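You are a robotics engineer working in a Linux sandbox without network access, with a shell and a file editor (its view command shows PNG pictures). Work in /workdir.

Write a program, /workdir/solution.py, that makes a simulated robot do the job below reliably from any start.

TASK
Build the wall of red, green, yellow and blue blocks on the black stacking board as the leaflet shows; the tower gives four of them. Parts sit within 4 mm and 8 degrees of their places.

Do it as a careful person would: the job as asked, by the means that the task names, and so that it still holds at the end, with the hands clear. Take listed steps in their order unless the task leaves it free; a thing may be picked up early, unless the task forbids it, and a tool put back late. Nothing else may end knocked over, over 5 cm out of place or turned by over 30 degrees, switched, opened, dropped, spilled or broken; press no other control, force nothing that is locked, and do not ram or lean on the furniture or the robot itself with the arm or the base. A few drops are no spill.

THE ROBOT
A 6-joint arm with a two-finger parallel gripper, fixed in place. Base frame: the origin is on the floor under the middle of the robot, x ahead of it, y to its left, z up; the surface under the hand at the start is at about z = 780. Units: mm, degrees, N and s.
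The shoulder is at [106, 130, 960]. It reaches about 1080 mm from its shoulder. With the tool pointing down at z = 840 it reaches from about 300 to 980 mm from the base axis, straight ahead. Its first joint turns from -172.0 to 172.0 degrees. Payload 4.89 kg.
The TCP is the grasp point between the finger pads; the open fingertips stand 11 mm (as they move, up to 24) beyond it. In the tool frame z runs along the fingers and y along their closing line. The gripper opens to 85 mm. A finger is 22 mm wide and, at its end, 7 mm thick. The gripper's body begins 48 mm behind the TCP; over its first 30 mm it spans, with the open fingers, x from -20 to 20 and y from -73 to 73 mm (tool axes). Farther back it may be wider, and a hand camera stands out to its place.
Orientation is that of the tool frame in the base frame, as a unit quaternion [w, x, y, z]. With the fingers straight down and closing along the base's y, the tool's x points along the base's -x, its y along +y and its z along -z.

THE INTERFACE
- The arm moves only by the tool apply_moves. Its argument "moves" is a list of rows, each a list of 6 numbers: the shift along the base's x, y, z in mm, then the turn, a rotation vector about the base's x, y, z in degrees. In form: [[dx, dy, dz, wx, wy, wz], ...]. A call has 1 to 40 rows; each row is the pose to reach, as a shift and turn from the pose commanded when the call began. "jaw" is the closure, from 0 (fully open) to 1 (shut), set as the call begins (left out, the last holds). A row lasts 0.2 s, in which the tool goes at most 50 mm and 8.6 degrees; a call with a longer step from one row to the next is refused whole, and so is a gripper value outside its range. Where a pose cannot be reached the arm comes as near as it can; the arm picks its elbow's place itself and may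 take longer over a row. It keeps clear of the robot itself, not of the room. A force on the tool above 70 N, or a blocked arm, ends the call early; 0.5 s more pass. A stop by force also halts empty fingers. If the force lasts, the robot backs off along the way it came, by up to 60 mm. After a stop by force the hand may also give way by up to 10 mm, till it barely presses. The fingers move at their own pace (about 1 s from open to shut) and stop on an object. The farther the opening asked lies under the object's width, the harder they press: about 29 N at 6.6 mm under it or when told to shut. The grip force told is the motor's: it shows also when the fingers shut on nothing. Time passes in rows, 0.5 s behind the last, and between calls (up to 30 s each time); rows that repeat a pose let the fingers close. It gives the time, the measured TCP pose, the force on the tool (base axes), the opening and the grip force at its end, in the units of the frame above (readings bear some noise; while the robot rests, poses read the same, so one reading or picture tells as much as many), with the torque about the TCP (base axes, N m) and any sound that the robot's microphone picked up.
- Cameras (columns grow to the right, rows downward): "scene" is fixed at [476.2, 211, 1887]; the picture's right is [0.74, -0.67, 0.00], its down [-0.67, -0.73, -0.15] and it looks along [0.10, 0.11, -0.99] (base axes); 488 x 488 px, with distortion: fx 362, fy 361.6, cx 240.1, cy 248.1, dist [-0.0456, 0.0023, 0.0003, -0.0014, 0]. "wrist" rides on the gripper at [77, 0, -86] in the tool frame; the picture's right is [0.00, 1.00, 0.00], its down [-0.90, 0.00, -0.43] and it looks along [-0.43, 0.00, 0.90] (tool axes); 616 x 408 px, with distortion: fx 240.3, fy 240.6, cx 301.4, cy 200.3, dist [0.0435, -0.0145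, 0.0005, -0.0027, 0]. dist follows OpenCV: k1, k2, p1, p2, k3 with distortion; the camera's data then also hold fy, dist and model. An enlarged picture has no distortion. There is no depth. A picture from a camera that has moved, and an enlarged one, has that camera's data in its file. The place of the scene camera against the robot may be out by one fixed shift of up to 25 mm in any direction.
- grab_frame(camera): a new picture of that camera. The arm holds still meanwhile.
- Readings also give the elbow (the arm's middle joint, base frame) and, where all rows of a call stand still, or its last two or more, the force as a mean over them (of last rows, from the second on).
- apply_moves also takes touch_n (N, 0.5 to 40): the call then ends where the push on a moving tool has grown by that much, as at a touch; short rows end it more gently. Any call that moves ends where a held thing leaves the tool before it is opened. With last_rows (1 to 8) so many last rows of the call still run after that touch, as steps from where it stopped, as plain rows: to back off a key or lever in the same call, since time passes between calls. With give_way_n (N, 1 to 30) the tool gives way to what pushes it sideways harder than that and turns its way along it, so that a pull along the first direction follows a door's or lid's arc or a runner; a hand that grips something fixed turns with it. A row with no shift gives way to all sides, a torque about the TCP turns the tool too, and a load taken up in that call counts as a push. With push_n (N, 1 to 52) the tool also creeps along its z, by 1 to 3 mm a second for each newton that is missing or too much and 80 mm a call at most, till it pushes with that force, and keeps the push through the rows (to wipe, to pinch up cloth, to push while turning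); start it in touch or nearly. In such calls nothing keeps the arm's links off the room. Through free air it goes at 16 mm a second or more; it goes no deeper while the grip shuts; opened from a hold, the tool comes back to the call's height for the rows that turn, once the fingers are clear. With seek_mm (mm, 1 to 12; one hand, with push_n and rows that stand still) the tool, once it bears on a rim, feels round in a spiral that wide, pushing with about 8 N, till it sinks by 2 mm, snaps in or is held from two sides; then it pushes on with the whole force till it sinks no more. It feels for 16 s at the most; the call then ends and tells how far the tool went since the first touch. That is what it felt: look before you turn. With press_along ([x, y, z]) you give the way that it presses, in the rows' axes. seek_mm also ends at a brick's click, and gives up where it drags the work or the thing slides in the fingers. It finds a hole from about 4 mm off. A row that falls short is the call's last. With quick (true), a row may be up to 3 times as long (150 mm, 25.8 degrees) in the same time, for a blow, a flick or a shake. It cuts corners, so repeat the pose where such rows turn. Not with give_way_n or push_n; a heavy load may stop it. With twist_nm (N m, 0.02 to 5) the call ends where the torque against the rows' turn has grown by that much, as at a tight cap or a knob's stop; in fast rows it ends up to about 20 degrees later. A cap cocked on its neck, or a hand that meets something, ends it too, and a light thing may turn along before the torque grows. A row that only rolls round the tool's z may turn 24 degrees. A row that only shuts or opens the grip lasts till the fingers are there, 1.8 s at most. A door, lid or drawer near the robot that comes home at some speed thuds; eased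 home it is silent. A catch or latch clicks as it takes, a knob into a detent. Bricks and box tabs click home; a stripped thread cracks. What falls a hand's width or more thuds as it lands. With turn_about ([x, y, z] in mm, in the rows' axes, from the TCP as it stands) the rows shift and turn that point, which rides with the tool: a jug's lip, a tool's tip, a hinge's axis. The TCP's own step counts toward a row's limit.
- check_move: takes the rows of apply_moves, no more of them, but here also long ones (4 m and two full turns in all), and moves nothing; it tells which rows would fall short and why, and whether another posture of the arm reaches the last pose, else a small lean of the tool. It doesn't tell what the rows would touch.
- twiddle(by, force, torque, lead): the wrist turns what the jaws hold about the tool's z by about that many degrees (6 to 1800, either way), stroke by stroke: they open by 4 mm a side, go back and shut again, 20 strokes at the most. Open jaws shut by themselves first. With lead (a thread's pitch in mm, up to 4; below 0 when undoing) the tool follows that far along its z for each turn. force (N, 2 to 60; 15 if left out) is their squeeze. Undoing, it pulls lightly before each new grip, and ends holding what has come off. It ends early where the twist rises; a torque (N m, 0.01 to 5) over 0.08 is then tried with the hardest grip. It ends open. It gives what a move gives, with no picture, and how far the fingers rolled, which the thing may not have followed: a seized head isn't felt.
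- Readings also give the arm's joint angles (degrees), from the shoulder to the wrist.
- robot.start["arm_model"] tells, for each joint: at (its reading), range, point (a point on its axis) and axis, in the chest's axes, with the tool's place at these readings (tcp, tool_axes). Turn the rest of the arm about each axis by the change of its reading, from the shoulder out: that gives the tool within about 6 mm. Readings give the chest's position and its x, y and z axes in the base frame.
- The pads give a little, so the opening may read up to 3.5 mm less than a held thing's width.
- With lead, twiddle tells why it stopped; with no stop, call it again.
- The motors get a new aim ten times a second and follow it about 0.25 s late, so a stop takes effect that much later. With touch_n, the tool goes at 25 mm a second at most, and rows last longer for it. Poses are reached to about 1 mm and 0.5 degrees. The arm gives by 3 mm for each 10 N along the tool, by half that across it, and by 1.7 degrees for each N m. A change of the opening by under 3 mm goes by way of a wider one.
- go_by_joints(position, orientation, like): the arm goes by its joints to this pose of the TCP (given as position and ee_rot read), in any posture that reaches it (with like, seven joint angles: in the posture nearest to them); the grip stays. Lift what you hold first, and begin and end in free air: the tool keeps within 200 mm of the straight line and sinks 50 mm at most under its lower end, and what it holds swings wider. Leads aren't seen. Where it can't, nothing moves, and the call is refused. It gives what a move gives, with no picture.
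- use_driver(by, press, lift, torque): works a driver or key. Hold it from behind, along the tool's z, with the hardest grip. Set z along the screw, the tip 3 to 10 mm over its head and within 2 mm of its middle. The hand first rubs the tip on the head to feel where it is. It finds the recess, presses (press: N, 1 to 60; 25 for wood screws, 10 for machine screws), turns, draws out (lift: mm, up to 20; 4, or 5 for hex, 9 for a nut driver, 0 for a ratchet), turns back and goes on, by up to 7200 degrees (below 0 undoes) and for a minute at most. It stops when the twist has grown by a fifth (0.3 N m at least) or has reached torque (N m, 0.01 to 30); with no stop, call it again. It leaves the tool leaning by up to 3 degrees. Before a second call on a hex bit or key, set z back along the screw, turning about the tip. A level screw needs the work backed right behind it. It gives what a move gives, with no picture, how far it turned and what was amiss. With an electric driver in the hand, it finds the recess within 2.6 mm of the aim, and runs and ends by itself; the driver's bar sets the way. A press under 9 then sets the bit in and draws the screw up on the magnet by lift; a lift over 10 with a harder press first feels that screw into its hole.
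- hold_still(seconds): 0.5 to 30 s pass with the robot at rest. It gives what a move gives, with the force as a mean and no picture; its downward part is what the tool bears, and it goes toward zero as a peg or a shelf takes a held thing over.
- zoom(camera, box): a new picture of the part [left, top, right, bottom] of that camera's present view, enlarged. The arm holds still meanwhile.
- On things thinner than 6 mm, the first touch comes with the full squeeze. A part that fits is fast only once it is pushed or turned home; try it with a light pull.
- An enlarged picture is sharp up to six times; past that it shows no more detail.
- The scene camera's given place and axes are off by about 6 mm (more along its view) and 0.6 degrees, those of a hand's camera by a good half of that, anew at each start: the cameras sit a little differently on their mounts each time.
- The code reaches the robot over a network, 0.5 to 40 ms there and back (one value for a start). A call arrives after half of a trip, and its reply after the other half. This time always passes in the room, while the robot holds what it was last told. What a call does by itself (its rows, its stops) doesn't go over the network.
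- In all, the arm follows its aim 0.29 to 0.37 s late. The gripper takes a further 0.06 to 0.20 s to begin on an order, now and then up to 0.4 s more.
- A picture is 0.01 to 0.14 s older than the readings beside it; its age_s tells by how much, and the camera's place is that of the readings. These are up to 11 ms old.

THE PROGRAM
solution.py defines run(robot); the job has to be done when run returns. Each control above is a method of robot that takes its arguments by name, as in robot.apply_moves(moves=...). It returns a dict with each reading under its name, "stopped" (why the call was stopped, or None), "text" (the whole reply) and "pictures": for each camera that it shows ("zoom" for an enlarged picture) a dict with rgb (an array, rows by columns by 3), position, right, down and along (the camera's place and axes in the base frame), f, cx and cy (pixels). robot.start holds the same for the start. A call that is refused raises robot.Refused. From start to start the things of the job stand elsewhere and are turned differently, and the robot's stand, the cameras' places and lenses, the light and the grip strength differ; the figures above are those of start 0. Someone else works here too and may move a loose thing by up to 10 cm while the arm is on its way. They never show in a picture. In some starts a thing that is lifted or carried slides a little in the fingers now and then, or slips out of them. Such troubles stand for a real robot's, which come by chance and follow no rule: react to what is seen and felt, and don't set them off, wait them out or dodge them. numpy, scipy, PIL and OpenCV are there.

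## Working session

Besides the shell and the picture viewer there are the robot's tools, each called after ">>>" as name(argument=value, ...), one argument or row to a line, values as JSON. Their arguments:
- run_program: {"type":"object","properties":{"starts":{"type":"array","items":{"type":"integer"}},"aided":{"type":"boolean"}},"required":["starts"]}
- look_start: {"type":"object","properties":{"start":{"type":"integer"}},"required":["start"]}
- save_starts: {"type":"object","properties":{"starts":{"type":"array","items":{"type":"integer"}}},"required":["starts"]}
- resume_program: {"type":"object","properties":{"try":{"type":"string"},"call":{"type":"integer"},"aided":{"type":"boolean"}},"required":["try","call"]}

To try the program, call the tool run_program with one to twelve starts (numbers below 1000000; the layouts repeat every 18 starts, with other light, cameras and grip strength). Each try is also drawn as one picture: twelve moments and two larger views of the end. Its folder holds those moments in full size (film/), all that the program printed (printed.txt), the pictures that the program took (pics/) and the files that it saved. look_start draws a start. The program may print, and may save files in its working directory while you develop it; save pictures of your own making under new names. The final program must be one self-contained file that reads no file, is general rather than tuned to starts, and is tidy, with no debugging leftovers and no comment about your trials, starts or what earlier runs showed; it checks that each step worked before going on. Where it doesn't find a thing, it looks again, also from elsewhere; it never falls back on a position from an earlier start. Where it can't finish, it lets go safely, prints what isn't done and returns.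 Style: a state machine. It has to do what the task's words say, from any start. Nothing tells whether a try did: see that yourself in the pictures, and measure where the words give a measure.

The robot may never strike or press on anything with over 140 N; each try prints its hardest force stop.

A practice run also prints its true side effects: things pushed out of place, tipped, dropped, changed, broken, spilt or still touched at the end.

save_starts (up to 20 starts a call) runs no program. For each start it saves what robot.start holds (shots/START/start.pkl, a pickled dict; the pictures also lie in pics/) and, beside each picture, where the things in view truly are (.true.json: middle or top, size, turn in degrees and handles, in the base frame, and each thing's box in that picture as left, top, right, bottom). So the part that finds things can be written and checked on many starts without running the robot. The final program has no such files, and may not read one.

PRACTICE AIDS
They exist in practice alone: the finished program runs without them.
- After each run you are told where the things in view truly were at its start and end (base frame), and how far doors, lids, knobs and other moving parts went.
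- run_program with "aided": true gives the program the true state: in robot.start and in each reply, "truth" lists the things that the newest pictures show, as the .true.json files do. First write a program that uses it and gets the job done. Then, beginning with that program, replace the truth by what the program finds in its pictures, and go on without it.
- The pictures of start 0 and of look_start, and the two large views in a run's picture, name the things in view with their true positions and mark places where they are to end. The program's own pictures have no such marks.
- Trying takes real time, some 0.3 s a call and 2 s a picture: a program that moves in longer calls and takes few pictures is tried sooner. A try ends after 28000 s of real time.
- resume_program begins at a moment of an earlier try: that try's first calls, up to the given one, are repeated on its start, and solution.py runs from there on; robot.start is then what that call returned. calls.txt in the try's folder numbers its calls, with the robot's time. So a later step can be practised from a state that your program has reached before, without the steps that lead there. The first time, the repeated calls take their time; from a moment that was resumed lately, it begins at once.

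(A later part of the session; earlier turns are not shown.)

View /workdir/runs/023_start1006/film.png

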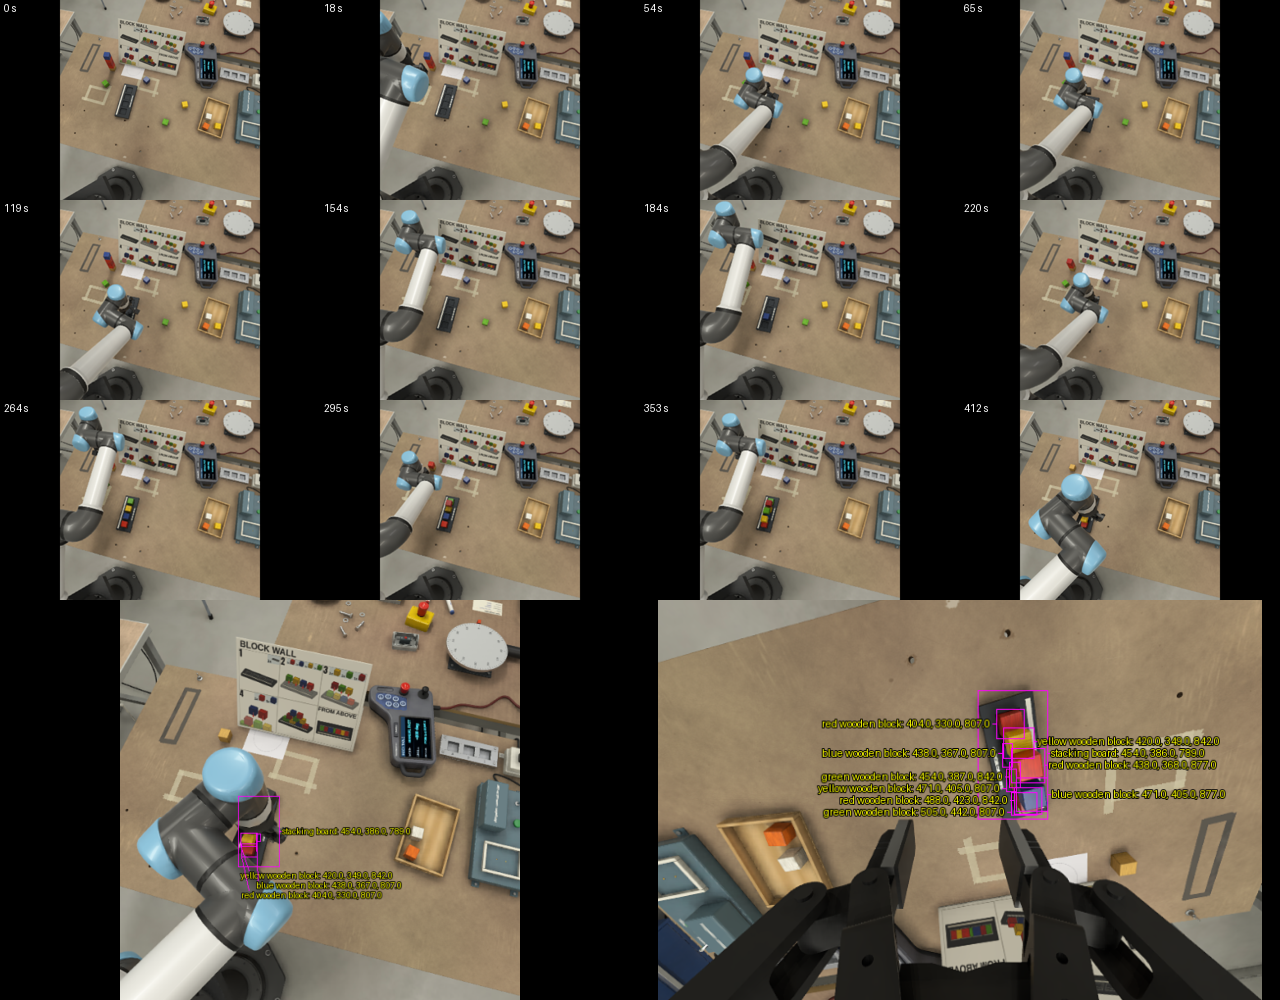

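```bash
cd /workdir && md5sum solution.py final_v4.py && wc -l solution.py && python3 -m py_compile solution.py && echo compiles && grep -nE "open\(|pickle|truth|imwrite|\.save\(|np\.load|DEBUG|start [0-9]" solution.py; grep -nE "^(import|from) " solution.py; ls runs | tail -25
```

```text
ba8871e181c140f2a8cd069024ddbfda  solution.py
ba8871e181c140f2a8cd069024ddbfda  final_v4.py
1461 solution.py
compiles
7:import itertools
8:from collections import namedtuple
9:from enum import Enum, auto
11:import cv2
12:import numpy as np
13:from scipy.spatial.transform import Rotation
021_start57
022_start52
022_start54
022_start58
022_start59
022_start60
022_start61
023_start1000
023_start1001
023_start1002
023_start1003
023_start1004
023_start1005
023_start1006
023_start1007
023_start1008
024_start1009
024_start1010
024_start1011
024_start1012
024_start1013
024_start1014
024_start1015
024_start1016
024_start1017
```

```bash
cd /workdir && sed -n 1,90p solution.py; for d in runs/*start10[01][0-9]; do echo "$d: $(tail -n 2 $d/printed.txt | tr '\n' '|')"; done
```

```text
"""Build the leaflet's wall of nine blocks on the stacking board.

A state machine surveys the table with the hand camera, calibrates that camera on the board and
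then fetches and sets one block after the other, row by row. Each block is measured before it is
gripped, in the fingers, and again in the wall. Units are mm, degrees and N.
"""
import itertools
from collections import namedtuple
from enum import Enum, auto

import cv2
import numpy as np
from scipy.spatial.transform import Rotation

# ---------------------------------------------------------------------------- the things

TABLE_Z = 780.0
CUBE = 35.0
CUBE_ROUNDING = 1.8
BOARD_SIZE = np.array([230.0, 90.0, 18.0])
STRIPE_SIZE, STRIPE_MIDDLE = (210.3, 8.2), np.array([0.0, -35.0, 0.8])
POCKET_PITCH, POCKET_DEPTH = 50.4, 8.0
TRAY_SIZE, TRAY_WALL, TRAY_FLOOR = np.array([230.0, 150.0, 26.0]), 7.0, 5.0

# The leaflet's rows from the bottom up, each from left to right with the white stripe in front.
WALL = (("green", "yellow", "blue", "red"), ("red", "green", "yellow"), ("blue", "red"))
WALL_COLOURS = ("red", "green", "yellow", "blue")
Slot = namedtuple("Slot", "row x colour")
SLOTS = [Slot(row, (i - (len(colours) - 1) / 2) * POCKET_PITCH, colour)
         for row, colours in enumerate(WALL) for i, colour in enumerate(colours)]

# The leaflet's size and lean, and a sketch of its print (# ink, . paper, - some of both) to find it by.
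LEAFLET_SIZE, LEAFLET_LEAN, LEAFLET_DEPTH = (420.0, 297.0), 27.0, 193.0
LEAFLET_PRINT = """
.--.---.---....---------....
.........---------------..-.
.-......----#-#-###----#--#.
...............----------...
...............--------.....
..-........###--------###-..
.-####---.-######-------#...
.--######--#######----##---.
......---..---####----#-##-.
...............------...--..
.....--.--......------.----.
.-...##-#-.......-----.----.
.............-..............
............####............
...####-...#####-..########-
...####-..-######-.########-
...---#...-#######-########-
.-##----......--#-.--------.
-#######-...................
---------....---------------
""".split()

UP = np.array([0.0, 0.0, 1.0])
POINTING_DOWN = np.diag([-1.0, 1.0, -1.0])


# ---------------------------------------------------------------------------- geometry

def turn(*rotation_vector):
    return Rotation.from_rotvec(np.array(rotation_vector, float), degrees=True).as_matrix()


def rotation_vector(matrix):
    return Rotation.from_matrix(matrix).as_rotvec(degrees=True)


def wrap(angle, period=360.0):
    return (angle + period / 2) % period - period / 2


def unit(vector):
    return vector / np.linalg.norm(vector, axis=-1, keepdims=True)


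def apart(a, b):
    """The level distance between two points."""
    return float(np.hypot(a[0] - b[0], a[1] - b[1]))


class Pose:
    """A position p and a rotation matrix R."""

    def __init__(self, p, R=np.eye(3)):
        self.p, self.R = np.array(p, float), np.array(R, float)

    def __matmul__(self, other):
runs/023_start1000: blue block set in the wall; 9 in place|the wall is built|
runs/023_start1001: blue block set in the wall; 9 in place|the wall is built|
runs/023_start1002: blue block set in the wall; 9 in place|the wall is built|
runs/023_start1003: blue block set in the wall; 9 in place|the wall is built|
runs/023_start1004: blue block set in the wall; 9 in place|the wall is built|
runs/023_start1005: blue block set in the wall; 9 in place|the wall is built|
runs/023_start1006: blue block set in the wall; 9 in place|the wall is built|
runs/023_start1007: blue block set in the wall; 9 in place|the wall is built|
runs/023_start1008: blue block set in the wall; 9 in place|the wall is built|
runs/024_start1009: blue block set in the wall; 9 in place|the wall is built|
runs/024_start1010: blue block set in the wall; 9 in place|the wall is built|
runs/024_start1011: blue block set in the wall; 9 in place|the wall is built|
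runs/024_start1012: blue block set in the wall; 9 in place|the wall is built|
runs/024_start1013: blue block set in the wall; 9 in place|the wall is built|
runs/024_start1014: blue block set in the wall; 9 in place|the wall is built|
runs/024_start1015: blue block set in the wall; 9 in place|the wall is built|
runs/024_start1016: blue block set in the wall; 9 in place|the wall is built|
runs/024_start1017: blue block set in the wall; 9 in place|the wall is built|
```

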